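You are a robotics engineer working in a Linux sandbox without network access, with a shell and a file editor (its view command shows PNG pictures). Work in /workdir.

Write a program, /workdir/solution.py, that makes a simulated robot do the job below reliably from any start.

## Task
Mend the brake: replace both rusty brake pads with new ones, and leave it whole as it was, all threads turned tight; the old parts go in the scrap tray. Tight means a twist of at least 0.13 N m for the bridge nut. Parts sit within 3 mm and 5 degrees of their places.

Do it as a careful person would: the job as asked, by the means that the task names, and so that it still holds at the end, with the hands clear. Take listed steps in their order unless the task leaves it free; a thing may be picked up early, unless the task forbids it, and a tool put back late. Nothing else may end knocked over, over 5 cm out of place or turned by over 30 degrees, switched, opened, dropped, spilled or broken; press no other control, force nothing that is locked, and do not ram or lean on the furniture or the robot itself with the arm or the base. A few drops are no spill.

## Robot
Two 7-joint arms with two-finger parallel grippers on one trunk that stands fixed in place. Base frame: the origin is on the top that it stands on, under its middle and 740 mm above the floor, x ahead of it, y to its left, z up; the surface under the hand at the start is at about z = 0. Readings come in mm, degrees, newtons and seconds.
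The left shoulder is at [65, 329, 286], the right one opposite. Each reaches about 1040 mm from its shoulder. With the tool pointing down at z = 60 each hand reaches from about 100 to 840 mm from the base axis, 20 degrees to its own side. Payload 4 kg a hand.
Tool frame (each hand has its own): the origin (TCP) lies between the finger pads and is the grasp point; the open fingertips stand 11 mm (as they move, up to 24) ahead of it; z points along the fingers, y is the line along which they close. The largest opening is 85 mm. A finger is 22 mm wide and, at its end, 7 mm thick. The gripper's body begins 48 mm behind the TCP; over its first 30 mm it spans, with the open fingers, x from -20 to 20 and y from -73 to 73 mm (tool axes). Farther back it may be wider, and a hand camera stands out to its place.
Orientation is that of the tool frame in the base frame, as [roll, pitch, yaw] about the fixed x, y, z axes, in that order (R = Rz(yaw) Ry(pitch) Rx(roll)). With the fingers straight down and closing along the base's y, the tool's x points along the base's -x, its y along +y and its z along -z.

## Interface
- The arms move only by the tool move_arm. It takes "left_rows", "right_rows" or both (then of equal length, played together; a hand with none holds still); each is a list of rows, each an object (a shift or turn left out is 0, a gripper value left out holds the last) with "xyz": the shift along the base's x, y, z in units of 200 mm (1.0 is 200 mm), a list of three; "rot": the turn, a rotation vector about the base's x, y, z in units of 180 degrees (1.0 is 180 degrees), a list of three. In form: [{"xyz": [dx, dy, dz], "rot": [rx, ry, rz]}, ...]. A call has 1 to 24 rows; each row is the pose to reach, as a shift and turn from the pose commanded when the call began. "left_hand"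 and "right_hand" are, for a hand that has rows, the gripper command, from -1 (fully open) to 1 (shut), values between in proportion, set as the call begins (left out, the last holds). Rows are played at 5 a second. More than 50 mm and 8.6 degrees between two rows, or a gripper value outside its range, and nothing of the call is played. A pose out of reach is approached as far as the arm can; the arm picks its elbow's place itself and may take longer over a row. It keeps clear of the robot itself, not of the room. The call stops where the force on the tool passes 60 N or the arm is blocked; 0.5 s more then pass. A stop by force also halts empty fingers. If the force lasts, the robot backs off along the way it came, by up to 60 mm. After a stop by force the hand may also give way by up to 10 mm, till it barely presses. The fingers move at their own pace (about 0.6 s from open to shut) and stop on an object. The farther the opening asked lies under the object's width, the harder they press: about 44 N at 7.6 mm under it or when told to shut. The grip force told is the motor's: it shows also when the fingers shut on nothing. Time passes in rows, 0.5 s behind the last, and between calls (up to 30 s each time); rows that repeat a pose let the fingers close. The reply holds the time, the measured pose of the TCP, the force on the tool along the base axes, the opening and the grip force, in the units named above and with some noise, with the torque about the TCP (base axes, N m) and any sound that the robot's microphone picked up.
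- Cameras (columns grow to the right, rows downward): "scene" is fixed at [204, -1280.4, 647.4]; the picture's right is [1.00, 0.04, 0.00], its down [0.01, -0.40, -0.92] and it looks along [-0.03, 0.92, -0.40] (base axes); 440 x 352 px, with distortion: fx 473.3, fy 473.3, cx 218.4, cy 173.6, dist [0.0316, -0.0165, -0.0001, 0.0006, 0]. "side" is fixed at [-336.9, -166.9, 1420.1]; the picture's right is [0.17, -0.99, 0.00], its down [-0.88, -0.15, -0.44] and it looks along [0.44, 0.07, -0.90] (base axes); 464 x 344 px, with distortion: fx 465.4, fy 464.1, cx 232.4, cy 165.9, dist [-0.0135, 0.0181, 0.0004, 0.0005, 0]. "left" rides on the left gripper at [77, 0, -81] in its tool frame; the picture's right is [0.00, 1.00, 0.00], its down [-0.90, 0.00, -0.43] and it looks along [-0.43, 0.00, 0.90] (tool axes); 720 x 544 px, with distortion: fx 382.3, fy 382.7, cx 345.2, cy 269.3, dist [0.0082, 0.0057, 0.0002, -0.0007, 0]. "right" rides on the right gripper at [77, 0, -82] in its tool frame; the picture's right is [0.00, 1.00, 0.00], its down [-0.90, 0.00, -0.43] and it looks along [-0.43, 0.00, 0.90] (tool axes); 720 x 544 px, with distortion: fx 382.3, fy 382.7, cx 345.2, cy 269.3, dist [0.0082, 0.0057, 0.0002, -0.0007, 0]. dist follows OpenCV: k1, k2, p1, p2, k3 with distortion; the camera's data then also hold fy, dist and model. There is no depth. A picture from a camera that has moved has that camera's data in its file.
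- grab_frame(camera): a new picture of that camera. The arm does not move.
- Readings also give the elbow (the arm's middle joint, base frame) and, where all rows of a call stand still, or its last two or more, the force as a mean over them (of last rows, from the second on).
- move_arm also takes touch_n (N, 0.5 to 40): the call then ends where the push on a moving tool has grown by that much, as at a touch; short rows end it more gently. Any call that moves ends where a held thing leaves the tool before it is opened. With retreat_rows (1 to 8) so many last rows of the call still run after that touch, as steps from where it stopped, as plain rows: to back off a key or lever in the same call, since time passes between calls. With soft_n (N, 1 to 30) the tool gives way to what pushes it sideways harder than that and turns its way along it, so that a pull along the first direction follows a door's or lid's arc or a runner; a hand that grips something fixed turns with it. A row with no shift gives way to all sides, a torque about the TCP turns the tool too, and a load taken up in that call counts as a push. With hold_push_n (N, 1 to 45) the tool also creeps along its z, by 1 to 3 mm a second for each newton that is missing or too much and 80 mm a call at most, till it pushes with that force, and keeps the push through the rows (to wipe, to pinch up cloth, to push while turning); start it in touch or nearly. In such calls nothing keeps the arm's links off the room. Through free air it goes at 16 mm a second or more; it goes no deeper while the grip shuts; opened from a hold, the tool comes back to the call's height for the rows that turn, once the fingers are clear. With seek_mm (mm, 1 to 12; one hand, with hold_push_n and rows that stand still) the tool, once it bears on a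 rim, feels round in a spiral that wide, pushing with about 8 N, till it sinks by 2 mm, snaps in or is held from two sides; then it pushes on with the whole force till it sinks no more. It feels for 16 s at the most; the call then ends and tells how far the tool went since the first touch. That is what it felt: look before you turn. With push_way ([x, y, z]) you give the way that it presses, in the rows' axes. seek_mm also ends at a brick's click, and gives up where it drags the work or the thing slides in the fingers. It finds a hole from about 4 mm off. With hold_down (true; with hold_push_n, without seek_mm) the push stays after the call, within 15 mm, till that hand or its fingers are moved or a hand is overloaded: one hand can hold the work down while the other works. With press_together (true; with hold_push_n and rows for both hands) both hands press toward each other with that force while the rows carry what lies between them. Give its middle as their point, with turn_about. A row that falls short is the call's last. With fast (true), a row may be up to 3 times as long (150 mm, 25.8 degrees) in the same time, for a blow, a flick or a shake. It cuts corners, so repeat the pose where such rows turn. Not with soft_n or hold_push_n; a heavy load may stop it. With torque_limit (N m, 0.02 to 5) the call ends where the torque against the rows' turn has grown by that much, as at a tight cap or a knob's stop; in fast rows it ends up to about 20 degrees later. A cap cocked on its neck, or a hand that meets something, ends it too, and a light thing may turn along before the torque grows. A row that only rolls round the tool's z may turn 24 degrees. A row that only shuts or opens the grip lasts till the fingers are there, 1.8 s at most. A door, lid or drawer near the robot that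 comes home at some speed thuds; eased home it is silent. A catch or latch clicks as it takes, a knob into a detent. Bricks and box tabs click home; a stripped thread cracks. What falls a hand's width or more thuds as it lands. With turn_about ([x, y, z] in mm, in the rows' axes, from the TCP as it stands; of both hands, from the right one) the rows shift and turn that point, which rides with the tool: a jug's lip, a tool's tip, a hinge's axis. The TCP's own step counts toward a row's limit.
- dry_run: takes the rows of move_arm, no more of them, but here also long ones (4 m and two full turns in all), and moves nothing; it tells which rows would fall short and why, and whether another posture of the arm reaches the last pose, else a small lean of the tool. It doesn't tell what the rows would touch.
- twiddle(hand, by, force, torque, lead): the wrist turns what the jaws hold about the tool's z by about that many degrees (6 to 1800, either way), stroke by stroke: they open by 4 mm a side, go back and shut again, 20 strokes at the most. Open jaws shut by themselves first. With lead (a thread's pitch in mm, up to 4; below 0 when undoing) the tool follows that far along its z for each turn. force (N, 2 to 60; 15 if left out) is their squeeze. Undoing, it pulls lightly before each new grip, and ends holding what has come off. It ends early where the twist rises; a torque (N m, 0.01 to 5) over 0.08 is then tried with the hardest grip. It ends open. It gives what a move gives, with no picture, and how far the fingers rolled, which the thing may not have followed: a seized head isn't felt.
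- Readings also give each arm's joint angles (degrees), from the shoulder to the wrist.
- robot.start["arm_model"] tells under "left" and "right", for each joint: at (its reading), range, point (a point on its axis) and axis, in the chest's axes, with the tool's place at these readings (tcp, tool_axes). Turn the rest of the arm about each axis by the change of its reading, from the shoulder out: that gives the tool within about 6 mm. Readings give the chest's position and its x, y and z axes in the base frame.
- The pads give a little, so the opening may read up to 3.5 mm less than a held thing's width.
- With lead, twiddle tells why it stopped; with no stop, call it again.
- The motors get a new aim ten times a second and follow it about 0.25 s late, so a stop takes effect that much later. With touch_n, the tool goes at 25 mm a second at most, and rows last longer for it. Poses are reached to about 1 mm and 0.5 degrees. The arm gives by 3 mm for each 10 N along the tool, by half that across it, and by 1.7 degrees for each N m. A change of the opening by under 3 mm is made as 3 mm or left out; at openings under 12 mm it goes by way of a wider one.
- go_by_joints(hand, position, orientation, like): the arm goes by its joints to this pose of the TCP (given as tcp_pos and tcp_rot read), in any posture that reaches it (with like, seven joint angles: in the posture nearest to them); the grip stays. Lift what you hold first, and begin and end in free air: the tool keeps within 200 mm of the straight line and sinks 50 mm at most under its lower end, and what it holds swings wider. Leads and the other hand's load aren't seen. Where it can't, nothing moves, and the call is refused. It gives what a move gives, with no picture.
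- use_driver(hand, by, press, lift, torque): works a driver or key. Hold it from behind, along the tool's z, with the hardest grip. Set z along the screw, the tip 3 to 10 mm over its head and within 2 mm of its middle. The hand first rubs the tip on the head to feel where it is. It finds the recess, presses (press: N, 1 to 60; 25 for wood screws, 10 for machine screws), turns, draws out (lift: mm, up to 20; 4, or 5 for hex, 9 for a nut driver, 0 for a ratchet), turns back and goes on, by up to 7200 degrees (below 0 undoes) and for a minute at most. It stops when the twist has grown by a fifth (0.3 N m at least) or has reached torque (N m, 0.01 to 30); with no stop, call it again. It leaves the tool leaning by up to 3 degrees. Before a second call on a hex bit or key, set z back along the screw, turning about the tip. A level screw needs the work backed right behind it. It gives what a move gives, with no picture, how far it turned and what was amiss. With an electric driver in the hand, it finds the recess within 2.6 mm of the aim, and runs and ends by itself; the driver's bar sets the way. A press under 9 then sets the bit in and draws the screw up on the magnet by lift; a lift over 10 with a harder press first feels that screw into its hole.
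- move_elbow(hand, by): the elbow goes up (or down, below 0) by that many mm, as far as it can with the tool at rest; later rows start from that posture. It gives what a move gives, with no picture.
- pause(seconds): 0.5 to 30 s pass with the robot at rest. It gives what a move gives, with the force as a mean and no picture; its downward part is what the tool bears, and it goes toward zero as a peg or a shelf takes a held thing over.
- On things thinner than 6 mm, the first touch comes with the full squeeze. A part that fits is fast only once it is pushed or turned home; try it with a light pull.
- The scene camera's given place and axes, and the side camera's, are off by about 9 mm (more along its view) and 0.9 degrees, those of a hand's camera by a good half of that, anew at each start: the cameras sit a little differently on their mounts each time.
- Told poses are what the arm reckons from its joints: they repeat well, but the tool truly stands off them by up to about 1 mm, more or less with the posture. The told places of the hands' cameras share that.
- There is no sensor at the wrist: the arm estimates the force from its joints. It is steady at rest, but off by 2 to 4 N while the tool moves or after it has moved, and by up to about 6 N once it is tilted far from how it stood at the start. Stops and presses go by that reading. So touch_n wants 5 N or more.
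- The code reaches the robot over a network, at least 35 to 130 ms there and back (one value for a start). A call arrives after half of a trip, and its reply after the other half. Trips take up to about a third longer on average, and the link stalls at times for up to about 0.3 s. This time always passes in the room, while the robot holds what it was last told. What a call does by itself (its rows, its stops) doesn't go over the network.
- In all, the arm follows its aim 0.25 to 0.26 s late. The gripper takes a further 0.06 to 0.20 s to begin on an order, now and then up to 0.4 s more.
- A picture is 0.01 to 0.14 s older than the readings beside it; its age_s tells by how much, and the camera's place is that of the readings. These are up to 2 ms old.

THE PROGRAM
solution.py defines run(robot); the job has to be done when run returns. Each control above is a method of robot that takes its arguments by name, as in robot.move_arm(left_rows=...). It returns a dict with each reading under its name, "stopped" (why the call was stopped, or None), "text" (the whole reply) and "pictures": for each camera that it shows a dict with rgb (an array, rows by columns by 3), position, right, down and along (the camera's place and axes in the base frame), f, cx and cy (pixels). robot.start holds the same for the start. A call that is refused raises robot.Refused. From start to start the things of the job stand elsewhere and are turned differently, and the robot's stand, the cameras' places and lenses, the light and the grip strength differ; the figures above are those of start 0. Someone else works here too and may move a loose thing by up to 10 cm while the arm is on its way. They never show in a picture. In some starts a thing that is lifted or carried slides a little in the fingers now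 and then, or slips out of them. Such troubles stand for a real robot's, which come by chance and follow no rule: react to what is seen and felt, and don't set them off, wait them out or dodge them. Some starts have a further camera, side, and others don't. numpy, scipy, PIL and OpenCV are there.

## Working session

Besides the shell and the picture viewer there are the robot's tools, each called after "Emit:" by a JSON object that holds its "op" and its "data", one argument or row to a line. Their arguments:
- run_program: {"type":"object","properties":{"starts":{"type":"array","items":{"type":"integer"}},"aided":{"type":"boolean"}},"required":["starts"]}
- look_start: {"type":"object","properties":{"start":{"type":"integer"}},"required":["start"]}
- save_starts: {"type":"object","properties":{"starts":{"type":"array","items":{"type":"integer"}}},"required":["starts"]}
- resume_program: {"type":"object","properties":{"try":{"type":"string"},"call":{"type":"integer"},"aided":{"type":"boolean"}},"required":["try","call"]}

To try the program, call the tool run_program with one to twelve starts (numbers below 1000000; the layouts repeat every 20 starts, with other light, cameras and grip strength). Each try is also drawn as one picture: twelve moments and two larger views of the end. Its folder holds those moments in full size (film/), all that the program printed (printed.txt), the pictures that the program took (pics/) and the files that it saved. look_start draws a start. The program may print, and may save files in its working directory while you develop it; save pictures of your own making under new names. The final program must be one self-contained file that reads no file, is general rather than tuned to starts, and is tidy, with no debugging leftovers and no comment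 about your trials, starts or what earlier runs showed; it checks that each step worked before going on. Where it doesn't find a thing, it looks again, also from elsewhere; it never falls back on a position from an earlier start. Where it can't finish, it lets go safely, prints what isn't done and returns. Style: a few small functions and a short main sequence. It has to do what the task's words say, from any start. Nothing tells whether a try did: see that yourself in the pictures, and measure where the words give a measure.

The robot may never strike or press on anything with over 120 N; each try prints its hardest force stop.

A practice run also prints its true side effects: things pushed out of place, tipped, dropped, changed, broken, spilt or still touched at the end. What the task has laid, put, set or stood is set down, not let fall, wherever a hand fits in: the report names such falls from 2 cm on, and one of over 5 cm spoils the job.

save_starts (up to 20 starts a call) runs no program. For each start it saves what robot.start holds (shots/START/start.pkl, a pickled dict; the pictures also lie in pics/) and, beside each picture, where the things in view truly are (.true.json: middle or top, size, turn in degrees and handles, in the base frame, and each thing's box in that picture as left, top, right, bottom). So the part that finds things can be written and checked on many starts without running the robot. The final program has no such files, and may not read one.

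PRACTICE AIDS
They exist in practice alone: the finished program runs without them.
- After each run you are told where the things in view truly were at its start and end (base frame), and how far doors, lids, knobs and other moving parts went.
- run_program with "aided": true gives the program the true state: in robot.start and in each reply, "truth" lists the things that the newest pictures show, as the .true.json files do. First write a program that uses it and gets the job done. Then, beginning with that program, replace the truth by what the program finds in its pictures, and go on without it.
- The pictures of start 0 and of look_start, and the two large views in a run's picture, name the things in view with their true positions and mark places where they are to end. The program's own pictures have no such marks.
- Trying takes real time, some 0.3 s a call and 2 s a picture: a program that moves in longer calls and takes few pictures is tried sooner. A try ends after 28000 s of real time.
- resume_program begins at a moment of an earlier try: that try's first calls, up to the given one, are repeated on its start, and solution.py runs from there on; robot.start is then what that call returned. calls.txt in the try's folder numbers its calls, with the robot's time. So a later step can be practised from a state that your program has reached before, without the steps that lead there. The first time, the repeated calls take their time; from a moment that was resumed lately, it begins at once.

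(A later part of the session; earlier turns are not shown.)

```bash
cd /workdir && ls && ls runs | tail -20 && for s in 0 1 4 6; do echo "=== $s"; ls runs/011_start$s; cat runs/011_start$s/trace.txt | tail -60; done
```

```text
aided.py
build.sh
crop.py
dev.py
final.py
lib0.py
lib1.py
mont.py
pics
pr.sh
probe1.py
probe2.py
runs
shots
showfit.py
solution.py
src
start0
t1.py
t2.py
t3.py
t4.py
t5.py
t6.py
v
004_start0
005_start0
006_start0
007_start0
008_start4
008_start6
009_start1
009_start10
009_start2
009_start3
009_start5
009_start7
009_start8
009_start9
010_start0
010_start6
011_start0
011_start1
011_start4
011_start6
=== 0
calls.txt
film
film.png
log.pkl
pics
printed.txt
solution.py
trace.txt
261 #111 set bridge nut [-140.  170.    0.]
261 #111 ===== park bridge cpu 2
265 #114 choose left bridge [-27.   0.  26. 180.   0.   0.] twist -36 -73 goal [-120.  240.    0.]
267 #116   fit brake z291 q0.72 d[-0.1 -1.2  0.2  0.   0.  -0.4] err [-0.1 -0.3 -0.5] -0.5
267 #116   fit bridge z291 q0.36 d[-0.3  1.4  0.   0.   0.   1.4] err [ 1.3  0.  -0.4] 0.9
267 #116 ** the bridge is not where it was
270 #120   fit brake z280 q0.72 d[0.1 0.2 0.1 0.  0.  0. ] err [ 0.1 -0.5 -0.3] -0.5
270 #120   fit bridge z280 q0.42 d[-1.1  1.6 -0.1  0.   0.   1.5] err [ 1.8  0.6 -0.4] 1.0
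270 #120   fit bridge z280 q0.62 d[-3.7 -3.2  0.1  0.   0.  -0.6] err [   9.8  369.5 -155.9] 89.4
276 #123   fit bridge z240 q0.39 d[-3.6 -1.   0.   0.   0.   0.3] err [   1.5  176.3 -156. ] -89.7
282 #126   fit brake z400 q0.81 d[ 0.2 -0.1  0.2  0.   0.  -0. ] err [ 0.1 -0.6 -0.1] -0.5
282 #126   fit bridge z400 q0.42 d[-0.7  2.4 -0.   0.   0.   2.1] err [ 2.5  0.  -0.1] 1.6
282 #126   fit bridge z400 q0.37 d[-3.6 -1.3 -0.   0.   0.  -0.1] err [  10.4  362.  -156. ] 89.9
287 #129   fit bridge z240 q0.38 d[ 4.5 -1.8  0.   0.   0.  -0. ] err [  10.9  177.  -156. ] 90.0
293 #132   fit brake z400 q0.76 d[-0.4  0.1  0.1  0.   0.   0.1] err [ 0.2 -0.2 -0.1] -0.4
293 #132   fit bridge z400 q0.43 d[-0.4  0.2  0.   0.   0.   0. ] err [ 0.4  0.2 -0.1] -0.4
293 #132   fit bridge z400 q0.29 d[-0.1  1.9 -0.   0.   0.   2.3] err [-256.9  -54.8 -156. ] -87.7
293 #132   fit bridge z400 q0.58 d[ 0.6 -4.5  0.   0.   0.  -0.4] err [  15.1  369.3 -156. ] 89.6
299 #135   fit bridge z240 q0.41 d[ 4.5 -1.4  0.   0.   0.  -0.1] err [  10.7  176.7 -156. ] 89.9
304 #138   fit brake z400 q0.88 d[ 0.2 -0.3  0.   0.   0.   0.1] err [-0.1 -0.4 -0. ] -0.3
304 #138   fit bridge z400 q0.55 d[ 0.5 -0.3  0.   0.   0.   0.2] err [-0.4 -0.9 -0. ] -0.2
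306 #141 choose left bridge [-27.   0.  26. 180.   0.   0.] twist -36 -73 goal [-120.  240.    0.]
308 #143   fit brake z292 q0.72 d[-0.1 -0.   0.2  0.   0.  -0.1] err [-0.1 -0.4  0.2] -0.5
308 #143   fit bridge z292 q0.39 d[-0.6  1.6  0.1  0.   0.   1. ] err [ 1.2 -0.2  0.2] 0.7
308 #143 ** the bridge is not where it was
310 #147   fit brake z280 q0.72 d[0.2 0.5 0.1 0.  0.  0. ] err [ 0.4 -0.6  0.3] -0.5
310 #147   fit bridge z280 q0.42 d[-1.4  1.6 -0.   0.   0.   1. ] err [1.7 0.4 0.2] 0.8
310 #147   fit bridge z280 q0.61 d[3.4 0.4 0.  0.  0.  0.2] err [  17.7  369.1 -156. ] -89.8
316 #150   fit bridge z241 q0.39 d[ 4.6  1.5  0.   0.   0.  -0. ] err [  11.2  176.8 -156. ] 90.0
322 #153   fit brake z400 q0.83 d[ 0.1 -0.1  0.1  0.   0.  -0.1] err [ 0.2 -0.7  0.3] -0.5
322 #153   fit bridge z400 q0.44 d[-1.1  2.5 -0.   0.   0.   1.9] err [ 2.4 -0.1  0.3] 1.5
322 #153   fit bridge z400 q0.39 d[-3.6 -1.5 -0.   0.   0.  -0.2] err [  11.3  361.7 -156. ] 89.8
328 #156   fit bridge z240 q0.39 d[ 4.8  1.3  0.   0.   0.  -0. ] err [  11.1  177.8 -156. ] 90.0
334 #159   fit brake z400 q0.76 d[-0.4  0.6  0.   0.   0.   0.1] err [ 0.8 -0.3  0.3] -0.5
334 #159   fit bridge z400 q0.43 d[-0.8  0.5  0.   0.   0.  -0. ] err [1.  0.  0.4] -0.3
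334 #159   fit bridge z400 q0.59 d[-0.3 -3.6  0.   0.   0.  -0.5] err [  12.5  368.3 -156. ] 89.5
340 #162   fit bridge z241 q0.39 d[ 4.3  1.4  0.   0.   0.  -0.2] err [  11.1  176.8 -156. ] 89.8
345 #165   fit brake z401 q0.88 d[-0.6 -0.9  0.   0.   0.  -0. ] err [-0.1  0.3  0.4] -0.5
345 #165   fit bridge z401 q0.47 d[ 0.  -0.3  0.   0.   0.  -0.5] err [-0.7 -0.1  0.4] -0.8
346 #168 choose left bridge [-27.   0.  26. 180.   0.   0.] twist -37 -73 goal [-120.  240.    0.]
348 #170   fit brake z292 q0.73 d[ 0.8  0.1 -0.   0.   0.   0. ] err [-0.  -0.4  0.3] -0.4
348 #170   fit bridge z292 q0.42 d[-0.7  2.1  0.   0.   0.   1.6] err [ 1.5 -0.2  0.4] 0.9
348 #170 ** the bridge is not where it was
352 #174   fit brake z280 q0.74 d[ 0.2  0.2  0.   0.   0.  -0.1] err [ 0.2 -0.6  0.4] -0.5
352 #174   fit bridge z280 q0.43 d[-1.3  2.2 -0.1  0.   0.   1.8] err [1.8 0.3 0.3] 1.0
352 #174   fit bridge z280 q0.64 d[-3.7  0.5  0.   0.   0.  -0.2] err [   9.8  370.3 -156. ] 89.8
357 #177   fit bridge z240 q0.39 d[ 4.3 -0.9  0.   0.   0.  -0.1] err [  11.1  176.6 -156. ] 89.9
363 #180   fit brake z399 q0.83 d[ 0.2 -0.2  0.1  0.   0.   0. ] err [-0.  -0.8  0.5] -0.4
363 #180   fit bridge z399 q0.42 d[-1.1  2.5 -0.   0.   0.   2. ] err [ 1.9 -0.2  0.5] 1.3
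363 #180   fit bridge z399 q0.31 d[-3.2 -1.3 -0.   0.   0.  -0.2] err [  11.1  361.4 -156. ] 89.8
369 #183   fit bridge z240 q0.38 d[-4.4  0.8  0.1  0.   0.  -0.1] err [   0.5  177.4 -155.9] 89.9
375 #186   fit brake z400 q0.76 d[-0.5  0.5 -0.   0.   0.  -0. ] err [ 0.5 -0.4  0.5] -0.5
375 #186   fit bridge z400 q0.43 d[-1.3  0.9 -0.   0.   0.   0.2] err [0.8 0.4 0.5] -0.6
377 #188   fit brake z400 q0.86 d[-0.4 -0.7  0.   0.   0.  -0. ] err [-0.2 -0.   0.5] -0.5
377 #188   fit bridge z400 q0.50 d[ 0.2 -0.2  0.   0.   0.  -0.2] err [-1.  -0.7  0.5] -1.0
379 #191 choose left bridge [-27.   0.  26. 180.   0.   0.] twist -37 -73 goal [-120.  240.    0.]
381 #193   fit brake z292 q0.74 d[ 0.3  0.5 -0.2  0.   0.   0. ] err [ 0.3 -0.4  0.3] -0.5
381 #193   fit bridge z292 q0.43 d[-0.9  2.2 -0.   0.   0.   1.8] err [ 1.8 -0.2  0.3] 0.8
381 #193 ** the bridge is not where it was
383 #195 ** not done: the bridge is not where it was
=== 1
calls.txt
film
film.png
log.pkl
pics
printed.txt
solution.py
trace.txt
43 #18 ===== remove_nut bridge nut cpu 1
49 #22   fit brake z306 q0.77 d[-0.3  0.1 -0.1  0.   0.  -0.1] err [ 0.3  1.  -0.1] 0.2
49 #22   fit bridge nut z306 q0.62 d[-0.   0.   0.   0.   0.  -0.6] err [ 0.1  0.9 -1.6] -0.4
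49 #22   fit bridge nut z306 q0.60 d[ 0.   0.   0.   0.   0.  17.4] err [ 0.1  0.9 -1.6] -2.3
49 #22   fit bridge nut z306 q0.60 d[ -0.    0.    0.    0.    0.  -18.6] err [ 0.1  0.9 -1.6] 1.7
50 #24   fit brake z236 q0.81 d[ 0.1 -0.3 -0.2  0.   0.  -0.1] err [ 0.   0.9 -0.3] 0.2
50 #24   fit bridge nut z236 q0.69 d[-0.   0.   0.1  0.   0.   0.7] err [-0.1  0.8 -1.7] 0.2
50 #24   fit bridge nut z236 q0.69 d[-0.   0.   0.1  0.   0.  20.5] err [-0.1  0.8 -1.7] 0.0
50 #24   fit bridge nut z236 q0.69 d[  0.    0.    0.1   0.    0.  -19.2] err [-0.1  0.8 -1.7] 0.3
55 #28 took bridge nut 16.8 [ 0.6 -0.4  0.1]
160 #66 set bridge nut [-70. 180.   0.]
160 #66 ===== remove_nut bridge nut cpu 1
167 #70   fit brake z305 q0.73 d[ 0.  -0.8  0.1  0.   0.   0.3] err [ 0.2  0.9 -0.2] 0.5
167 #70   fit bridge nut z305 q0.53 d[-0.   0.   0.   0.   0.   0.4] err [ 0.6  0.8 -1.7] 0.9
167 #70   fit bridge nut z305 q0.55 d[-0.   0.   0.   0.   0.  19.1] err [ 0.6  0.8 -1.7] -0.3
167 #70   fit bridge nut z305 q0.52 d[ -0.    0.    0.    0.    0.  -15.5] err [ 0.6  0.8 -1.7] 5.0
168 #72   fit brake z236 q0.77 d[-0.3  0.5 -0.2  0.   0.  -0. ] err [ 0.7  1.2 -0.4] 0.5
168 #72   fit bridge nut z236 q0.64 d[-0.  -0.   0.   0.   0.   0.4] err [ 1.1  1.1 -1.9] 0.0
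168 #72   fit bridge nut z236 q0.64 d[-0.  -0.   0.   0.   0.  19.9] err [ 1.1  1.1 -1.9] -0.5
168 #72   fit bridge nut z236 q0.64 d[ -0.    0.    0.    0.    0.  -18.6] err [ 1.1  1.1 -1.9] 1.0
173 #76 took bridge nut 16.8 [ 0.7 -1.7  0.5]
286 #114 set bridge nut [-139.  171.    0.]
286 #114 ===== park bridge cpu 2
290 #117 choose left bridge [-27.   0.  26. 180.   0.   0.] twist -11 -49 goal [-130.  240.    0.]
292 #119   fit brake z291 q0.67 d[-0.3 -0.3  0.2  0.   0.   0.1] err [ 0.4  1.5 -0.2] 0.6
292 #119   fit bridge z291 q0.38 d[-0.2  1.3  0.   0.   0.   1.4] err [ 1.7  1.6 -0.2] 2.0
292 #119 ** the bridge is not where it was
296 #123   fit brake z280 q0.73 d[-0.2 -0.3  0.2  0.   0.  -0. ] err [ 0.1  1.6 -0.1] 0.6
296 #123   fit bridge z280 q0.41 d[-0.9  1.4 -0.   0.   0.   1.6] err [ 1.5  2.5 -0.1] 2.1
297 #125   fit brake z400 q0.78 d[ 0.9  0.4  0.1  0.   0.  -0.1] err [0.5 0.7 0.1] 0.5
297 #125   fit bridge z400 q0.38 d[-1.   1.7 -0.   0.   0.   1.8] err [2.2 1.7 0. ] 2.3
297 #125   fit bridge z400 q0.36 d[ 0.7 -3.4  0.   0.   0.   0.5] err [  12.1  360.8 -156. ] -89.5
303 #129   fit brake z401 q0.81 d[-0.1 -0.5  0.1  0.   0.   0.1] err [-0.   0.9  0.1] 0.6
303 #129   fit bridge z401 q0.53 d[-0.7  0.1 -0.   0.   0.  -0.2] err [0.1 1.5 0.1] 0.3
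306 #132 choose left bridge [-27.   0.  26. 180.   0.   0.] twist -12 -48 goal [-120.  240.    0.]
309 #134   fit brake z292 q0.65 d[-0.5  0.3  0.   0.   0.  -0. ] err [0.3 1.3 0.2] 0.5
309 #134   fit bridge z292 q0.37 d[ 0.4  1.3 -0.   0.   0.   1.5] err [1.7 1.5 0.1] 1.8
309 #134 ** the bridge is not where it was
313 #138   fit brake z279 q0.68 d[ 0.2 -0.2  0.1  0.   0.   0. ] err [0.1 1.1 0.3] 0.6
313 #138   fit bridge z279 q0.44 d[-0.2  1.1 -0.   0.   0.   1.7] err [1.3 2.  0.2] 2.0
315 #140   fit brake z400 q0.80 d[0.  0.6 0.  0.  0.  0. ] err [0.6 1.1 0.3] 0.6
315 #140   fit bridge z400 q0.41 d[-0.1  1.9 -0.   0.   0.   2.2] err [2.6 1.8 0.3] 2.6
316 #142   fit brake z400 q0.82 d[-0.1 -0.8  0.   0.   0.  -0. ] err [-0.1  1.1  0.3] 0.6
316 #142   fit bridge z400 q0.49 d[ 0.2 -0.1 -0.   0.   0.   0.3] err [-0.2  1.6  0.3] 0.6
319 #145 choose left bridge [-27.   0.  26. 180.   0.   0.] twist -11 -48 goal [-120.  240.    0.]
322 #147   fit brake z293 q0.67 d[-0.1  0.4 -0.   0.   0.   0. ] err [0.2 1.3 0.3] 0.6
322 #147   fit bridge z293 q0.36 d[ 0.4  1.3 -0.   0.   0.   1.2] err [1.5 1.4 0.2] 1.8
322 #147 ** the bridge is not where it was
326 #151   fit brake z280 q0.68 d[ 0.3 -0.1 -0.   0.   0.   0. ] err [0.1 1.  0.3] 0.6
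326 #151   fit bridge z280 q0.40 d[ 0.   1.3 -0.   0.   0.   1.4] err [1.4 1.5 0.2] 2.0
328 #153   fit brake z400 q0.80 d[ 0.1  0.1  0.   0.   0.  -0.1] err [0.3 1.  0.3] 0.5
328 #153   fit bridge z400 q0.38 d[-0.5  2.  -0.   0.   0.   1.8] err [2.2 2.  0.3] 2.3
328 #153   fit bridge z400 q0.35 d[ 0.8 -3.6  0.   0.   0.   0. ] err [  11.6  361.3 -156. ] -90.0
334 #157   fit brake z400 q0.82 d[-0.1 -0.   0.   0.   0.   0.1] err [0.2 1.  0.3] 0.6
334 #157   fit bridge z400 q0.50 d[-0.3  0.2 -0.   0.   0.  -0.2] err [0.4 1.8 0.3] 0.5
336 #160 choose left bridge [-27.   0.  26. 180.   0.   0.] twist -11 -49 goal [-130.  240.    0.]
338 #162   fit brake z292 q0.74 d[-0.4 -0.1 -0.   0.   0.  -0.1] err [0.1 1.5 0.3] 0.5
338 #162   fit bridge z292 q0.37 d[ 0.7  1.2 -0.   0.   0.   1.6] err [1.5 1.6 0.2] 1.9
338 #162 ** the bridge is not where it was
341 #164 ** not done: the bridge is not where it was
=== 4
calls.txt
film
film.png
log.pkl
pics
printed.txt
solution.py
trace.txt
38 #20   fit brake z305 q0.90 d[ 0.1 -0.8  0.1  0.   0.  -0.1] err [-0.6 -1.   0.1] -0.4
38 #20   fit bridge nut z305 q0.66 d[-0.   0.  -0.   0.   0.  -1.3] err [-0.2 -0.1 -1.4] -1.7
38 #20   fit bridge nut z305 q0.65 d[-0.   0.  -0.   0.   0.  17.4] err [-0.2 -0.1 -1.4] -3.0
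38 #20   fit bridge nut z305 q0.66 d[ -0.    0.   -0.    0.    0.  -18.2] err [-0.2 -0.1 -1.4] 1.4
39 #22   fit brake z236 q0.84 d[ 0.1 -0.2 -0.1  0.   0.   0.1] err [-0.7 -1.2  0.1] -0.3
39 #22   fit bridge nut z236 q0.62 d[-0.   0.   0.   0.   0.   0.7] err [-0.3 -0.3 -1.5] -0.9
39 #22   fit bridge nut z236 q0.60 d[-0.   0.   0.   0.   0.  20.3] err [-0.3 -0.3 -1.5] -1.3
39 #22   fit bridge nut z236 q0.62 d[ -0.    0.   -0.    0.    0.  -18.4] err [-0.3 -0.3 -1.5] 0.0
44 #26 took bridge nut 17.2 [-0.2  1.   0.7]
150 #64 set bridge nut [-90. 181.  -0.]
150 #64 ===== remove_nut bridge nut cpu 2
156 #68   fit brake z306 q0.89 d[-0.   0.   0.1  0.   0.   0.2] err [ 0.3 -0.1  0.2] -0.1
156 #68   fit bridge nut z306 q0.61 d[-0.  0. -0.  0.  0. -1.] err [-0.1  0.1 -1.3] -1.1
156 #68   fit bridge nut z306 q0.62 d[-0.   0.   0.   0.   0.  16.5] err [-0.1  0.1 -1.3] -3.6
156 #68   fit bridge nut z306 q0.61 d[ -0.    0.   -0.    0.    0.  -16.9] err [-0.1  0.1 -1.3] 3.0
158 #70   fit brake z236 q0.80 d[ 0.4  0.1 -0.   0.   0.  -0.1] err [ 0.6 -0.3  0.1] -0.2
158 #70   fit bridge nut z236 q0.39 d[-0.   0.  -0.   0.   0.  -0.5] err [ 0.2 -0.2 -1.4] -4.2
158 #70   fit bridge nut z236 q0.25 d[-0.  -0.  -0.   0.   0.   5.5] err [ 0.2 -0.2 -1.4] -18.2
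158 #70   fit bridge nut z236 q0.36 d[-0.   0.  -0.   0.   0.  -7.9] err [ 0.2 -0.2 -1.4] 8.4
158 #70 ** the bridge nut is not where it was
169 #76   fit brake z280 q0.78 d[-0.4  0.5  0.   0.   0.   0. ] err [0.7 0.3 0.2] -0.1
169 #76   fit bridge nut z280 q0.71 d[ 0.   0.  -0.1  0.   0.   4.3] err [ 0.3  0.5 -1.4] 0.6
169 #76   fit bridge nut z280 q0.72 d[ 0.   0.  -0.1  0.   0.  22.2] err [ 0.3  0.5 -1.4] -1.4
169 #76   fit bridge nut z280 q0.68 d[  0.    0.   -0.1   0.    0.  -14.3] err [ 0.3  0.5 -1.4] 2.0
174 #78   fit brake z305 q0.86 d[ 0.1 -0.7  0.1  0.   0.   0. ] err [ 0.3 -0.2  0.3] -0.1
174 #78   fit bridge nut z305 q0.61 d[-0.   0.   0.   0.   0.  -3.1] err [-0.1 -0.1 -1.3] -4.6
174 #78   fit bridge nut z305 q0.60 d[-0.   0.   0.   0.   0.  15.7] err [-0.1 -0.1 -1.3] -5.7
174 #78   fit bridge nut z305 q0.56 d[ -0.    0.   -0.    0.    0.  -16.2] err [-0.1 -0.1 -1.3] 2.4
175 #80   fit brake z236 q0.79 d[ 0.2  0.4 -0.2  0.   0.   0. ] err [ 0.7 -0.   0.1] -0.1
175 #80   fit bridge nut z236 q0.40 d[-0.   0.  -0.   0.   0.  -0.5] err [ 0.3  0.1 -1.5] -5.1
175 #80   fit bridge nut z236 q0.34 d[ 0.  -0.   0.   0.   0.   6.7] err [ 0.3  0.1 -1.4] -17.9
175 #80   fit bridge nut z236 q0.42 d[ -0.    0.   -0.1   0.    0.  -18.4] err [ 0.3  0.1 -1.5] -2.9
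175 #80 ** the bridge nut is not where it was
186 #86   fit brake z279 q0.75 d[0.1 0.6 0.  0.  0.  0.1] err [1.1 0.3 0.1] -0.0
186 #86   fit bridge nut z279 q0.73 d[ 0.   0.  -0.1  0.   0.   4.4] err [ 0.8  0.5 -1.5] -0.1
186 #86   fit bridge nut z279 q0.72 d[ 0.   0.  -0.1  0.   0.  22.7] err [ 0.8  0.5 -1.5] -1.8
186 #86   fit bridge nut z279 q0.72 d[  0.    0.   -0.1   0.    0.  -14.4] err [ 0.8  0.5 -1.5] 1.2
192 #88   fit brake z306 q0.88 d[ 0.1 -0.8  0.   0.   0.  -0. ] err [ 0.7 -0.3  0.1] -0.1
192 #88   fit bridge nut z306 q0.71 d[-0.   0.  -0.   0.   0.  -0.7] err [ 0.3 -0.1 -1.5] -0.8
192 #88   fit bridge nut z306 q0.62 d[-0.   0.  -0.   0.   0.  17.2] err [ 0.3 -0.1 -1.5] -2.9
192 #88   fit bridge nut z306 q0.64 d[ -0.    0.   -0.    0.    0.  -16.4] err [ 0.3 -0.1 -1.5] 3.5
193 #90   fit brake z237 q0.81 d[0.3 0.3 0.1 0.  0.  0. ] err [ 1.1 -0.3  0.2] -0.1
193 #90   fit bridge nut z237 q0.42 d[-0.   0.  -0.   0.   0.   1.9] err [ 0.8 -0.1 -1.4] 1.1
193 #90   fit bridge nut z237 q0.43 d[-0.   0.   0.   0.   0.  17.3] err [ 0.8 -0.1 -1.4] -3.4
193 #90   fit bridge nut z237 q0.38 d[ -0.    0.   -0.    0.    0.  -11.7] err [ 0.8 -0.1 -1.4] 7.5
193 #90 ** the bridge nut is not where it was
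204 #96   fit brake z282 q0.77 d[-1.   0.4  0.1  0.   0.   0.1] err [0.7 0.7 0.3] 0.0
204 #96   fit bridge nut z282 q0.77 d[ 0.   0.  -0.1  0.   0.   0.6] err [ 0.4  0.9 -1.4] -0.1
204 #96   fit bridge nut z282 q0.77 d[ 0.   0.  -0.1  0.   0.  19.6] err [ 0.4  0.9 -1.4] -1.1
204 #96   fit bridge nut z282 q0.78 d[  0.   -0.   -0.1   0.    0.  -18.3] err [ 0.4  0.9 -1.4] 1.0
208 #98   fit brake z306 q0.88 d[ 0.5 -0.8 -0.   0.   0.  -0.2] err [ 0.5 -0.2  0.3] -0.2
208 #98   fit bridge nut z306 q0.67 d[-0.   0.  -0.   0.   0.  -0.1] err [ 0.1 -0.1 -1.4] 0.7
208 #98   fit bridge nut z306 q0.64 d[-0.   0.  -0.   0.   0.  17.8] err [ 0.1 -0.1 -1.4] -1.4
208 #98   fit bridge nut z306 q0.56 d[ -0.   0.  -0.   0.   0. -13.] err [ 0.1 -0.1 -1.4] 7.8
210 #100   fit brake z236 q0.81 d[ 0.2  0.2 -0.   0.   0.  -0. ] err [ 0.8 -0.2  0.3] -0.2
210 #100   fit bridge nut z236 q0.44 d[-0.  0. -0.  0.  0. -1.] err [ 0.4 -0.  -1.4] -0.3
210 #100   fit bridge nut z236 q0.43 d[-0.  0. -0.  0.  0. 16.] err [ 0.4 -0.  -1.5] -3.3
210 #100   fit bridge nut z236 q0.38 d[ -0.    0.   -0.    0.    0.  -17.4] err [ 0.4 -0.  -1.4] 3.2
210 #100 ** the bridge nut is not where it was
214 #102 ** not done: the bridge nut is not where it was
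=== 6
calls.txt
film
film.png
log.pkl
pics
printed.txt
solution.py
trace.txt
140 #64 ===== remove_nut bridge nut cpu 1
147 #68   fit brake z305 q0.72 d[-0.6  0.4 -0.   0.   0.  -0.1] err [ 0.4  0.6 -0.2] -0.3
147 #68   fit bridge nut z305 q0.77 d[-0.   0.   0.   0.   0.  -0.7] err [ 0.2  0.7 -1.7] -1.0
147 #68   fit bridge nut z305 q0.76 d[-0.   0.   0.   0.   0.  18.5] err [ 0.2  0.7 -1.7] -1.8
147 #68   fit bridge nut z305 q0.77 d[ -0.    0.    0.    0.    0.  -19.8] err [ 0.2  0.7 -1.7] -0.1
148 #70   fit brake z236 q0.77 d[ 0.4  0.1 -0.3  0.   0.   0.1] err [ 0.5  0.2 -0.5] -0.2
148 #70   fit bridge nut z236 q0.66 d[-0.   0.   0.   0.   0.  -1.7] err [ 0.4  0.2 -2. ] -2.6
148 #70   fit bridge nut z236 q0.64 d[-0.  -0.   0.   0.   0.  17.9] err [ 0.4  0.2 -2. ] -3.0
148 #70   fit bridge nut z236 q0.58 d[ -0.    0.   -0.    0.    0.  -16.8] err [ 0.4  0.2 -2. ] 2.2
153 #74 took bridge nut 17.0 [ 1.6 -0.4 -1. ]
252 #106 ** the bridge nut does not come free
270 #116 set bridge nut [-120.  180.    0.]
276 #119 ===== park bridge cpu 2
277 #122 choose left bridge [-27.   0.  26. 180.   0.   0.] twist -21 -58 goal [-120.  240.    0.]
280 #124   fit brake z292 q0.77 d[ 0.2 -0.8  0.2  0.   0.   0. ] err [-0.3 -0.  -0.3] -0.2
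280 #124   fit bridge z292 q0.28 d[-0.3  2.2  0.   0.   0.   2.2] err [ 1.9  0.3 -0.3] 2.1
280 #124 ** the bridge is not where it was
284 #128   fit brake z280 q0.68 d[ 0.1  0.1  0.2  0.   0.  -0. ] err [-0.2 -0.1 -0.1] -0.2
284 #128   fit bridge z280 q0.32 d[-1.1  1.8 -0.   0.   0.   2. ] err [ 1.6  1.  -0.2] 1.8
284 #128   fit bridge z280 q0.35 d[-0.8 -1.  -0.   0.   0.   1.2] err [-213.    41.2 -156. ] -88.8
284 #128   fit bridge z280 q0.61 d[ 0.9  0.6  0.   0.   0.  -0.3] err [  13.9  369.9 -156. ] 89.7
284 #128   fit bridge z280 q0.35 d[-2.7 -0.3  0.   0.   0.   0.9] err [-212.7   41.1 -156. ] -89.1
286 #130   fit bridge z240 q0.41 d[ 1.1 -0.1 -0.   0.   0.  -0.1] err [   2.3  347.1 -156. ] 89.9
290 #132   fit brake z401 q0.81 d[ 0.3  0.1  0.2  0.   0.  -0.1] err [-0.1 -0.4  0. ] -0.3
290 #132   fit bridge z401 q0.40 d[-0.8  2.3 -0.   0.   0.   2.3] err [2.3 0.4 0. ] 2.0
290 #132   fit bridge z401 q0.36 d[ 0.7 -3.4  0.   0.   0.  -0.3] err [  13.4  359.9 -156. ] 89.7
297 #136   fit brake z400 q0.80 d[-0.6  0.4  0.   0.   0.   0. ] err [0.3 0.2 0.1] -0.2
297 #136   fit bridge z400 q0.49 d[-0.4  0.3  0.   0.   0.   0. ] err [0.5 0.6 0.1] -0.2
300 #139 choose left bridge [-27.   0.  26. 180.   0.   0.] twist -21 -58 goal [-120.  240.    0.]
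302 #141   fit brake z292 q0.77 d[-0.1 -0.5  0.1  0.   0.   0.1] err [-0.2  0.3  0.2] -0.2
302 #141   fit bridge z292 q0.30 d[0.  1.9 0.  0.  0.  2. ] err [1.9 0.7 0.2] 1.8
302 #141 ** the bridge is not where it was
305 #145   fit brake z280 q0.71 d[ 0.4  0.3  0.   0.   0.  -0. ] err [ 0.1 -0.1  0.2] -0.2
305 #145   fit bridge z280 q0.38 d[-0.6  1.6 -0.   0.   0.   1.8] err [1.9 0.9 0.1] 1.6
305 #145   fit bridge z280 q0.62 d[-3.2 -1.5 -0.   0.   0.  -0.2] err [   9.6  370.  -156. ] 89.8
305 #145   fit bridge z280 q0.38 d[-0.7  0.7 -0.   0.   0.   0.8] err [-212.4   41.1 -156. ] -89.2
312 #149   fit brake z400 q0.79 d[0.7 0.1 0.2 0.  0.  0. ] err [ 0.2 -0.8  0.3] -0.2
312 #149   fit bridge z400 q0.42 d[-0.3  2.  -0.   0.   0.   2.1] err [ 2.5 -0.   0.3] 1.9
312 #149   fit bridge z400 q0.35 d[ 0.3  3.9 -0.   0.   0.  -0.2] err [  12.8  366.6 -156. ] 89.8
319 #153   fit brake z401 q0.78 d[-0.9  0.4  0.   0.   0.  -0.1] err [0.6 0.1 0.4] -0.3
319 #153   fit bridge z401 q0.50 d[ 0.1 -0.2 -0.   0.   0.  -0. ] err [0.7 0.4 0.4] -0.3
322 #156 choose left bridge [-27.   0.  26. 180.   0.   0.] twist -21 -58 goal [-120.  240.    0.]
324 #158   fit brake z292 q0.75 d[ 0.1 -0.9 -0.   0.   0.   0. ] err [-0.3  0.   0.3] -0.2
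324 #158   fit bridge z292 q0.31 d[0.1 1.8 0.  0.  0.  1.9] err [1.6 0.3 0.3] 1.7
324 #158 ** the bridge is not where it was
328 #162   fit brake z280 q0.72 d[ 0.1  0.2 -0.   0.   0.   0. ] err [-0.1 -0.   0.3] -0.2
328 #162   fit bridge z280 q0.40 d[-0.7  1.7 -0.   0.   0.   1.9] err [1.7 1.  0.3] 1.7
328 #162   fit bridge z280 q0.64 d[-3.8 -3.5  0.1  0.   0.  -0.4] err [   7.4  369.3 -155.9] 89.6
328 #162   fit bridge z280 q0.35 d[-1.1 -0.4  0.   0.   0.   1.3] err [-212.7   41.2 -156. ] -88.7
331 #164   fit bridge z241 q0.40 d[ 1.7 -0.5  0.   0.   0.  -0.2] err [   2.   347.6 -156. ] 89.8
334 #166   fit brake z399 q0.81 d[ 0.8  1.1  0.   0.   0.  -0. ] err [ 1.  -0.8  0.3] -0.2
334 #166   fit bridge z399 q0.44 d[-0.6  1.7 -0.   0.   0.   2. ] err [2.8 0.1 0.3] 1.8
334 #166   fit bridge z399 q0.36 d[-3.5 -2.1 -0.1  0.   0.  -0.4] err [  11.   360.1 -156.1] 89.6
340 #170   fit brake z401 q0.80 d[-0.9 -0.6  0.   0.   0.  -0. ] err [0.4 0.1 0.4] -0.3
340 #170   fit bridge z401 q0.50 d[-0.3  0.1 -0.   0.   0.  -0. ] err [0.7 0.6 0.4] -0.3
343 #173 choose left bridge [-27.   0.  26. 180.   0.   0.] twist -22 -58 goal [-120.  240.    0.]
346 #175   fit brake z293 q0.75 d[ 0.  -0.6 -0.1  0.   0.   0.1] err [-0.2  0.1  0.3] -0.2
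346 #175   fit bridge z293 q0.29 d[0.4 2.  0.  0.  0.  2.1] err [2.  0.2 0.3] 1.9
346 #175 ** the bridge is not where it was
348 #177 ** not done: the bridge is not where it was
```

```bash
cd /workdir && cat src/a_geom.py src/b_shapes.py src/c_fit.py
```

```text
"""Mend the brake: strip the caliper, swap both pads, and build it up again.

Lengths are in mm and angles in degrees. Poses are 4 x 4 matrices. The brake's
frame lies on the table between the studs, x along the bridge, y toward the
bracket. A part's frame lies in the middle of its underside.
"""
import itertools

import cv2
import numpy as np
from scipy.ndimage import map_coordinates
from scipy.spatial import ConvexHull
from scipy.spatial.transform import Rotation

inv, norm = np.linalg.inv, np.linalg.norm


class Trouble(Exception):
    """A step did not work."""


# ---------------------------------------------------------------- poses

def wrap(angle, period=360):
    return (angle + period / 2) % period - period / 2


def moved(step):
    """The pose for a shift and a rotation vector, six numbers."""
    pose = np.eye(4)
    pose[:3, :3] = cv2.Rodrigues(np.radians(np.array(step[3:], float)))[0]
    pose[:3, 3] = step[:3]
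    return pose


def step_of(pose):
    return np.r_[pose[:3, 3], Rotation.from_matrix(pose[:3, :3]).as_rotvec(degrees=True)]


def at(x=0, y=0, z=0, yaw=0):
    return moved((x, y, z, 0, 0, yaw))


def tool(x, y, z, heading=0, lean=0):
    """The tool pointing down, its camera toward heading, leaning about its closing line."""
    return at(x, y, z, heading) @ moved((0, 0, 0, 180, 0, 0)) @ moved((0, 0, 0, 0, lean, 0))


def nudged(pose, frame, step):
    """The pose after a step that is given in another frame's axes."""
    return frame @ moved(step) @ inv(frame) @ pose


def above(pose, height):
    return at(z=height) @ pose


def yaw_of(pose):
    return np.degrees(np.arctan2(pose[1, 0], pose[0, 0]))


def heading_of(pose):
    return np.degrees(np.arctan2(pose[0, 1], -pose[1, 1]))


def apart(a, b):
    return norm(a[:2, 3] - b[:2, 3])


def place(pose, points):
    return np.asarray(points, float) @ pose[:3, :3].T + pose[:3, 3]


# ---------------------------------------------------------------- shapes

RED, BLUE, YELLOW = (1, -.5, -.5), (-.8, 0, .8), (.4, .4, -.8)
DARK, NOT_RED, ANY = (-.4, -.4, -.4), (-1, .5, .5), (0, 0, 0)


class Solid:
    """A convex piece. Its outline is sought where the tint falls off; with no tint it only hides."""

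    def __init__(self, points, tint=None):
        self.points, self.tint = np.array(points, float), tint
        self.flat = np.ptp(self.points, axis=0).min() == 0
        self.planes = None if self.flat else np.unique(ConvexHull(self.points).equations.round(4), axis=0)


def box(xs, ys, zs):
    return list(itertools.product(xs, ys, zs))


def ring(radius, z, x=0, y=0, sides=20):
    return [(x + radius * np.sin(a), y + radius * np.cos(a), z) for a in np.arange(sides) * 2 * np.pi / sides]


def gripper_shape(opening):
    w = opening / 2
    tip = np.sqrt(57.15 ** 2 - (w - 5) ** 2) - 32.1
    return [Solid(np.array(points) * (1, side, 1)) for side in (-1, 1) for points in (
        box((-11, 11), (w, w + 7), (tip, tip - 38)) + box((-8, 8), [w + 16], (tip - 8, tip - 38)),
        box((-14, 14), (w + 2, w + 25), [tip - 33]) + box((-20, 20), (5, 75), [-60]))]


def pad_shape(tint):
    return [Solid(box((-30, 30), (-7, -2), (0, 40)), tint), Solid(box((-12, 12), (-7, -2), (40, 68)), tint),
            Solid(box((-27, 27), (-2, 7), (2, 38)), ANY)]


STUDS = (-47, 47)
STAND = [Solid(box((-61.5, 61.5), (-41.3, 41.3), (104, 153.8)), RED),
         Solid(box((-30.8, 30.8), (-19.6, 19.6), [154]), NOT_RED),
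         Solid(box((-110.2, 110.2), (-70.2, 80.2), (0, 7.5)), DARK),
         Solid(box((-41, 41), (42, 56), (0, 140))),
         *[Solid(ring(4, 154, x) + ring(4, 179, x) + ring(3.3, 180, x), ANY) for x in STUDS]]
BRIDGE = [Solid(box((-62, 62), (-11, 11), (0, 12)), DARK), *[Solid(ring(5, 12, x), ANY) for x in STUDS]]
CLIP = [Solid(box((-78, 78), (-10, 10), (0, 2)), ANY),
        *[Solid(box((s * 76, s * 78), (-10, 10), (0, 20)), ANY) for s in (-1, 1)],
        *[Solid(ring(5, 2, x), ANY) for x in STUDS]]
NUT = [Solid(ring(9.9, 21, sides=6), ANY), Solid(ring(9.9, 0, sides=6) + ring(9.9, 21, sides=6), ANY)]
TRAY = [Solid([p for x, y, _ in box((-75, 75), (-55, 55), [0])
               for p in ring(10, 35, x, y, 8) + ring(5, 0, x, y, 8)], YELLOW)]


def grip(x, y, floor, heading, lean=0):
    """The tool's pose on a part, with the lowest corner of its fingers at the height floor."""
    slant = np.radians(abs(lean))
    return tool(x, y, floor + 11 * (np.cos(slant) + np.sin(slant)), heading, lean) @ at(z=-13)


class Part:
    """A thing of the job. It lies on the table (no holder), sits on the stand, or rides in a hand."""

    def __init__(self, name, shape, coloured, period, grips=(), width=0, opening=0, floor=0):
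        self.name, self.shape, self.coloured, self.period = name, shape, shape[:coloured], period
        self.grips, self.width, self.opening, self.floor = grips, width, opening, floor
        self.holder, self.offset, self.lost = None, None, False

    @property
    def pose(self):
        return self.offset if self.holder is None else self.holder.pose @ self.offset

    def put(self, pose, holder=None):
        self.holder, self.offset = holder, pose if holder is None else inv(holder.pose) @ pose

    def turns(self, pose):
        """All poses in which the part looks as it does in this one."""
        return [pose @ at(yaw=yaw) for yaw in range(0, 360, self.period)]


def make_nut():
    return Part('bridge nut', NUT, 1, 60, [grip(0, 0, 4, h) for h in range(30, 360, 60)], 17, 27)


def make_pad(name, tint, coloured, floor):
    grips = [grip(0, -4.5, 47, h, lean) for h in (0, 180) for lean in (0, -15, 15, -30, 30)]
    return Part(name, pad_shape(tint), coloured, 360, grips, 5, 18, floor)


# ---------------------------------------------------------------- fitting shapes to pictures

class View:
    """A picture of a hand camera, with the tool's pose and the things that may hide others."""

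    def __init__(self, picture, arm):
        self.rgb = cv2.GaussianBlur(picture['rgb'].astype(np.float32), (0, 0), 0.8)
        self.focus = np.array([picture['f'], picture.get('fy', picture['f'])])
        self.centre = np.array([picture['cx'], picture['cy']])
        self.dist = np.array(picture.get('dist', np.zeros(5)), float)
        self.arm, self.tool = arm, arm.pose
        self.hiders = [(gripper_shape(arm.opening), self.tool)]

    @property
    def camera(self):
        return self.tool @ self.arm.mount

    def project(self, points, camera=None):
        p = place(inv(self.camera if camera is None else camera), points)
        x, y = p[:, :2].T / np.maximum(p[:, 2], 1)
        k1, k2, p1, p2 = self.dist[:4]
        rr = np.minimum(x * x + y * y, 4)
        gain = 1 + k1 * rr + k2 * rr * rr + 2 * (p1 * y + p2 * x)
        return np.c_[x * gain + p2 * rr, y * gain + p1 * rr] * self.focus + self.centre

    def on_level(self, pixels, z):
        """Where the rays through these pixels meet the height z."""
        matrix = np.c_[np.diag([*self.focus, 0])[:, :2], [*self.centre, 1]]
        flat = cv2.undistortPoints(np.array(pixels, float).reshape(-1, 1, 2), matrix, self.dist)[:, 0]
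        rays, eye = np.c_[flat, np.ones(len(flat))] @ self.camera[:3, :3].T, self.camera[:3, 3]
        return eye + rays * ((z - eye[2]) / np.minimum(rays[:, 2], -1e-3))[:, None]

    def shows(self, pixels, margin=3):
        return np.all((pixels > margin) & (pixels < np.array(self.rgb.shape[1::-1]) - 1 - margin), axis=-1)

    def colours(self, pixels):
        where = np.moveaxis(pixels, -1, 0)[::-1]
        return np.stack([map_coordinates(self.rgb[..., c], where, order=1, mode='nearest') for c in range(3)], -1)

    def hidden(self, points, solids, pose, margin):
        points, eye = place(inv(pose), points), place(inv(pose), self.camera[:3, 3])
        result = np.zeros(len(points), bool)
        for planes in (s.planes for s in solids if not s.flat):
            start = points @ planes[:, :3].T + planes[:, 3] - margin
            slope = (eye - points) @ planes[:, :3].T + 1e-9
            enter = np.where(slope < 0, -start / slope, 0).max(1).clip(0)
            result |= enter < np.where(slope > 0, -start / slope, 1).min(1).clip(None, 1)
        return result

    def outline(self, shape, pose):
        """The shape's visible outline: points in its own frame, outward normals in the picture, tints."""
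        found = []
        for solid in (s for s in shape if s.tint is not None):
            pixels = self.project(place(pose, solid.points))
            loop = cv2.convexHull(pixels.astype(np.float32), returnPoints=False)[:, 0]
            sides = np.roll(pixels[loop], -1, 0) - pixels[loop]
            lengths = norm(sides, axis=1) + 1e-9
            count = int(np.clip(lengths.sum() / 3, 8, 160))
            along = (np.arange(count) + .5) * lengths.sum() / count
            i = np.searchsorted(lengths.cumsum(), along)
            share = ((lengths.cumsum()[i] - along) / lengths[i])[:, None]
            points = solid.points[loop[i]] * share + solid.points[np.roll(loop, -1)[i]] * (1 - share)
            world = place(pose, points)
            seen = self.shows(self.project(world))
            seen &= ~self.hidden(world, [s for s in shape if s is not solid], pose, -.2 if solid.flat else .2)
            nearer = world + (self.camera[:3, 3] - world) * .015
            for solids, where in self.hiders:
                seen &= ~self.hidden(nearer, solids, where, .8)
            normals = sides[i][:, ::-1] * (1, -1) / lengths[i, None]
            found.append(np.c_[points, normals, np.tile(solid.tint, (count, 1))][seen])
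        return np.split(np.vstack(found), (3, 5), axis=1)

    def contrast(self, pixels, normals, tints, gap=1.0):
        """How sharply the tint falls off across the outline at these pixels."""
        fall = self.colours(pixels - gap * normals) - self.colours(pixels + gap * normals)
        return np.where(tints.any(-1), (fall * tints).sum(-1), norm(fall, axis=-1) * .6)

    def edges(self, shape, pose, reach):
        """Outline points with the edge found within reach pixels of each, and how clear it is."""
        points, normals, tints = self.outline(shape, pose)
        offsets = np.arange(-reach - .5, reach + .6, .5)
        pixels = self.project(place(pose, points))
        rise = self.contrast(pixels[:, None] + offsets[:, None] * normals[:, None], normals[:, None], tints[:, None])
        before, here, after = rise[:, :-2], rise[:, 1:-1], rise[:, 2:]
        clear = np.where((here >= before) & (here > after), saturate(here), 0)
        i, k = np.arange(len(points)), (clear * np.exp(-.5 * (offsets[1:-1] / reach) ** 2)).argmax(1)
        shift = offsets[k + 1] + (.25 * (after - before) / (2 * here - before - after + 1e-6))[i, k].clip(-.25, .25)
        return points, normals, pixels + shift[:, None] * normals, clear[i, k]


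def saturate(contrast):
    return np.maximum(contrast - 4, 0) / (np.maximum(contrast - 4, 0) + 8)


def sweep(view, shape, pose, frame, spans):
    """The pose, within these spans of the frame's axes, whose outline lies best on edges."""
    points, normals, tints = (a[::1 + len(a) // 120] for a in view.outline(shape, pose))
    if len(points) < 8:
        return pose
    pixels, spans = view.project(place(pose, points)), np.array(spans)
    free = np.flatnonzero(spans)
    rates = np.array([view.project(place(nudged(pose, frame, np.eye(6)[k]), points)) - pixels for k in free])
    counts = (np.abs(rates).mean(1).max(1) * spans[free] / 1.5).clip(1, 8).astype(int)
    steps = np.array(list(itertools.product(*[np.linspace(-1, 1, 2 * n + 1) for n in counts])))
    scores = saturate(view.contrast(pixels + np.tensordot(steps * spans[free], rates, 1), normals, tints, 1.5))
    best = np.zeros(6)
    best[free] = steps[(scores.mean(1) - .03 * (steps ** 2).sum(1)).argmax()]
    return nudged(pose, frame, best * spans)


def fit(views, shape, pose, frame, spread, mount_spread=(0,) * 6, starts=None):
    """Refine a pose, and the camera's mount if asked; give it with the share of the outline that lies on edges."""
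    arm = views[0].arm
    scale, origin, mount = np.r_[spread, mount_spread], pose, arm.mount
    free, state = np.flatnonzero(scale), np.zeros(12)

    def misses(state):
        where, camera = nudged(origin, frame, state[:6]), mount @ moved(state[6:])
        return np.concatenate([((view.project(place(where, points), view.tool @ camera) - edge) * normals).sum(1)
                               for view, (points, normals, edge, _) in zip(views, matches)])

    for reach in (4, 4, 3, 2):
        matches = [view.edges(shape, start, reach) for view, start in zip(views, starts or [pose] * len(views))]
        clear = np.concatenate([match[3] for match in matches])
        if len(clear) < 12:
            return pose, 0.
        miss, change = misses(state), np.zeros(len(free))
        rates = np.array([(misses(state + .05 * np.eye(12)[k]) - miss) / .05 for k in free]).T
        for width in np.geomspace(40 if starts else reach, reach / 4, 7):
            weighted = rates.T * clear / (1 + ((miss + rates @ change) / width) ** 2) ** 2 / 4
            change = -np.linalg.solve(weighted @ rates + np.diag(scale[free] ** -2.),
                                      weighted @ miss + state[free] / scale[free] ** 2)
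        state[free] += change
        pose, arm.mount, starts = nudged(origin, frame, state[:6]), mount @ moved(state[6:]), None
    return pose, np.sum((np.abs(misses(state)) < 1) & (clear > .3)) / (len(clear) + 10)
```

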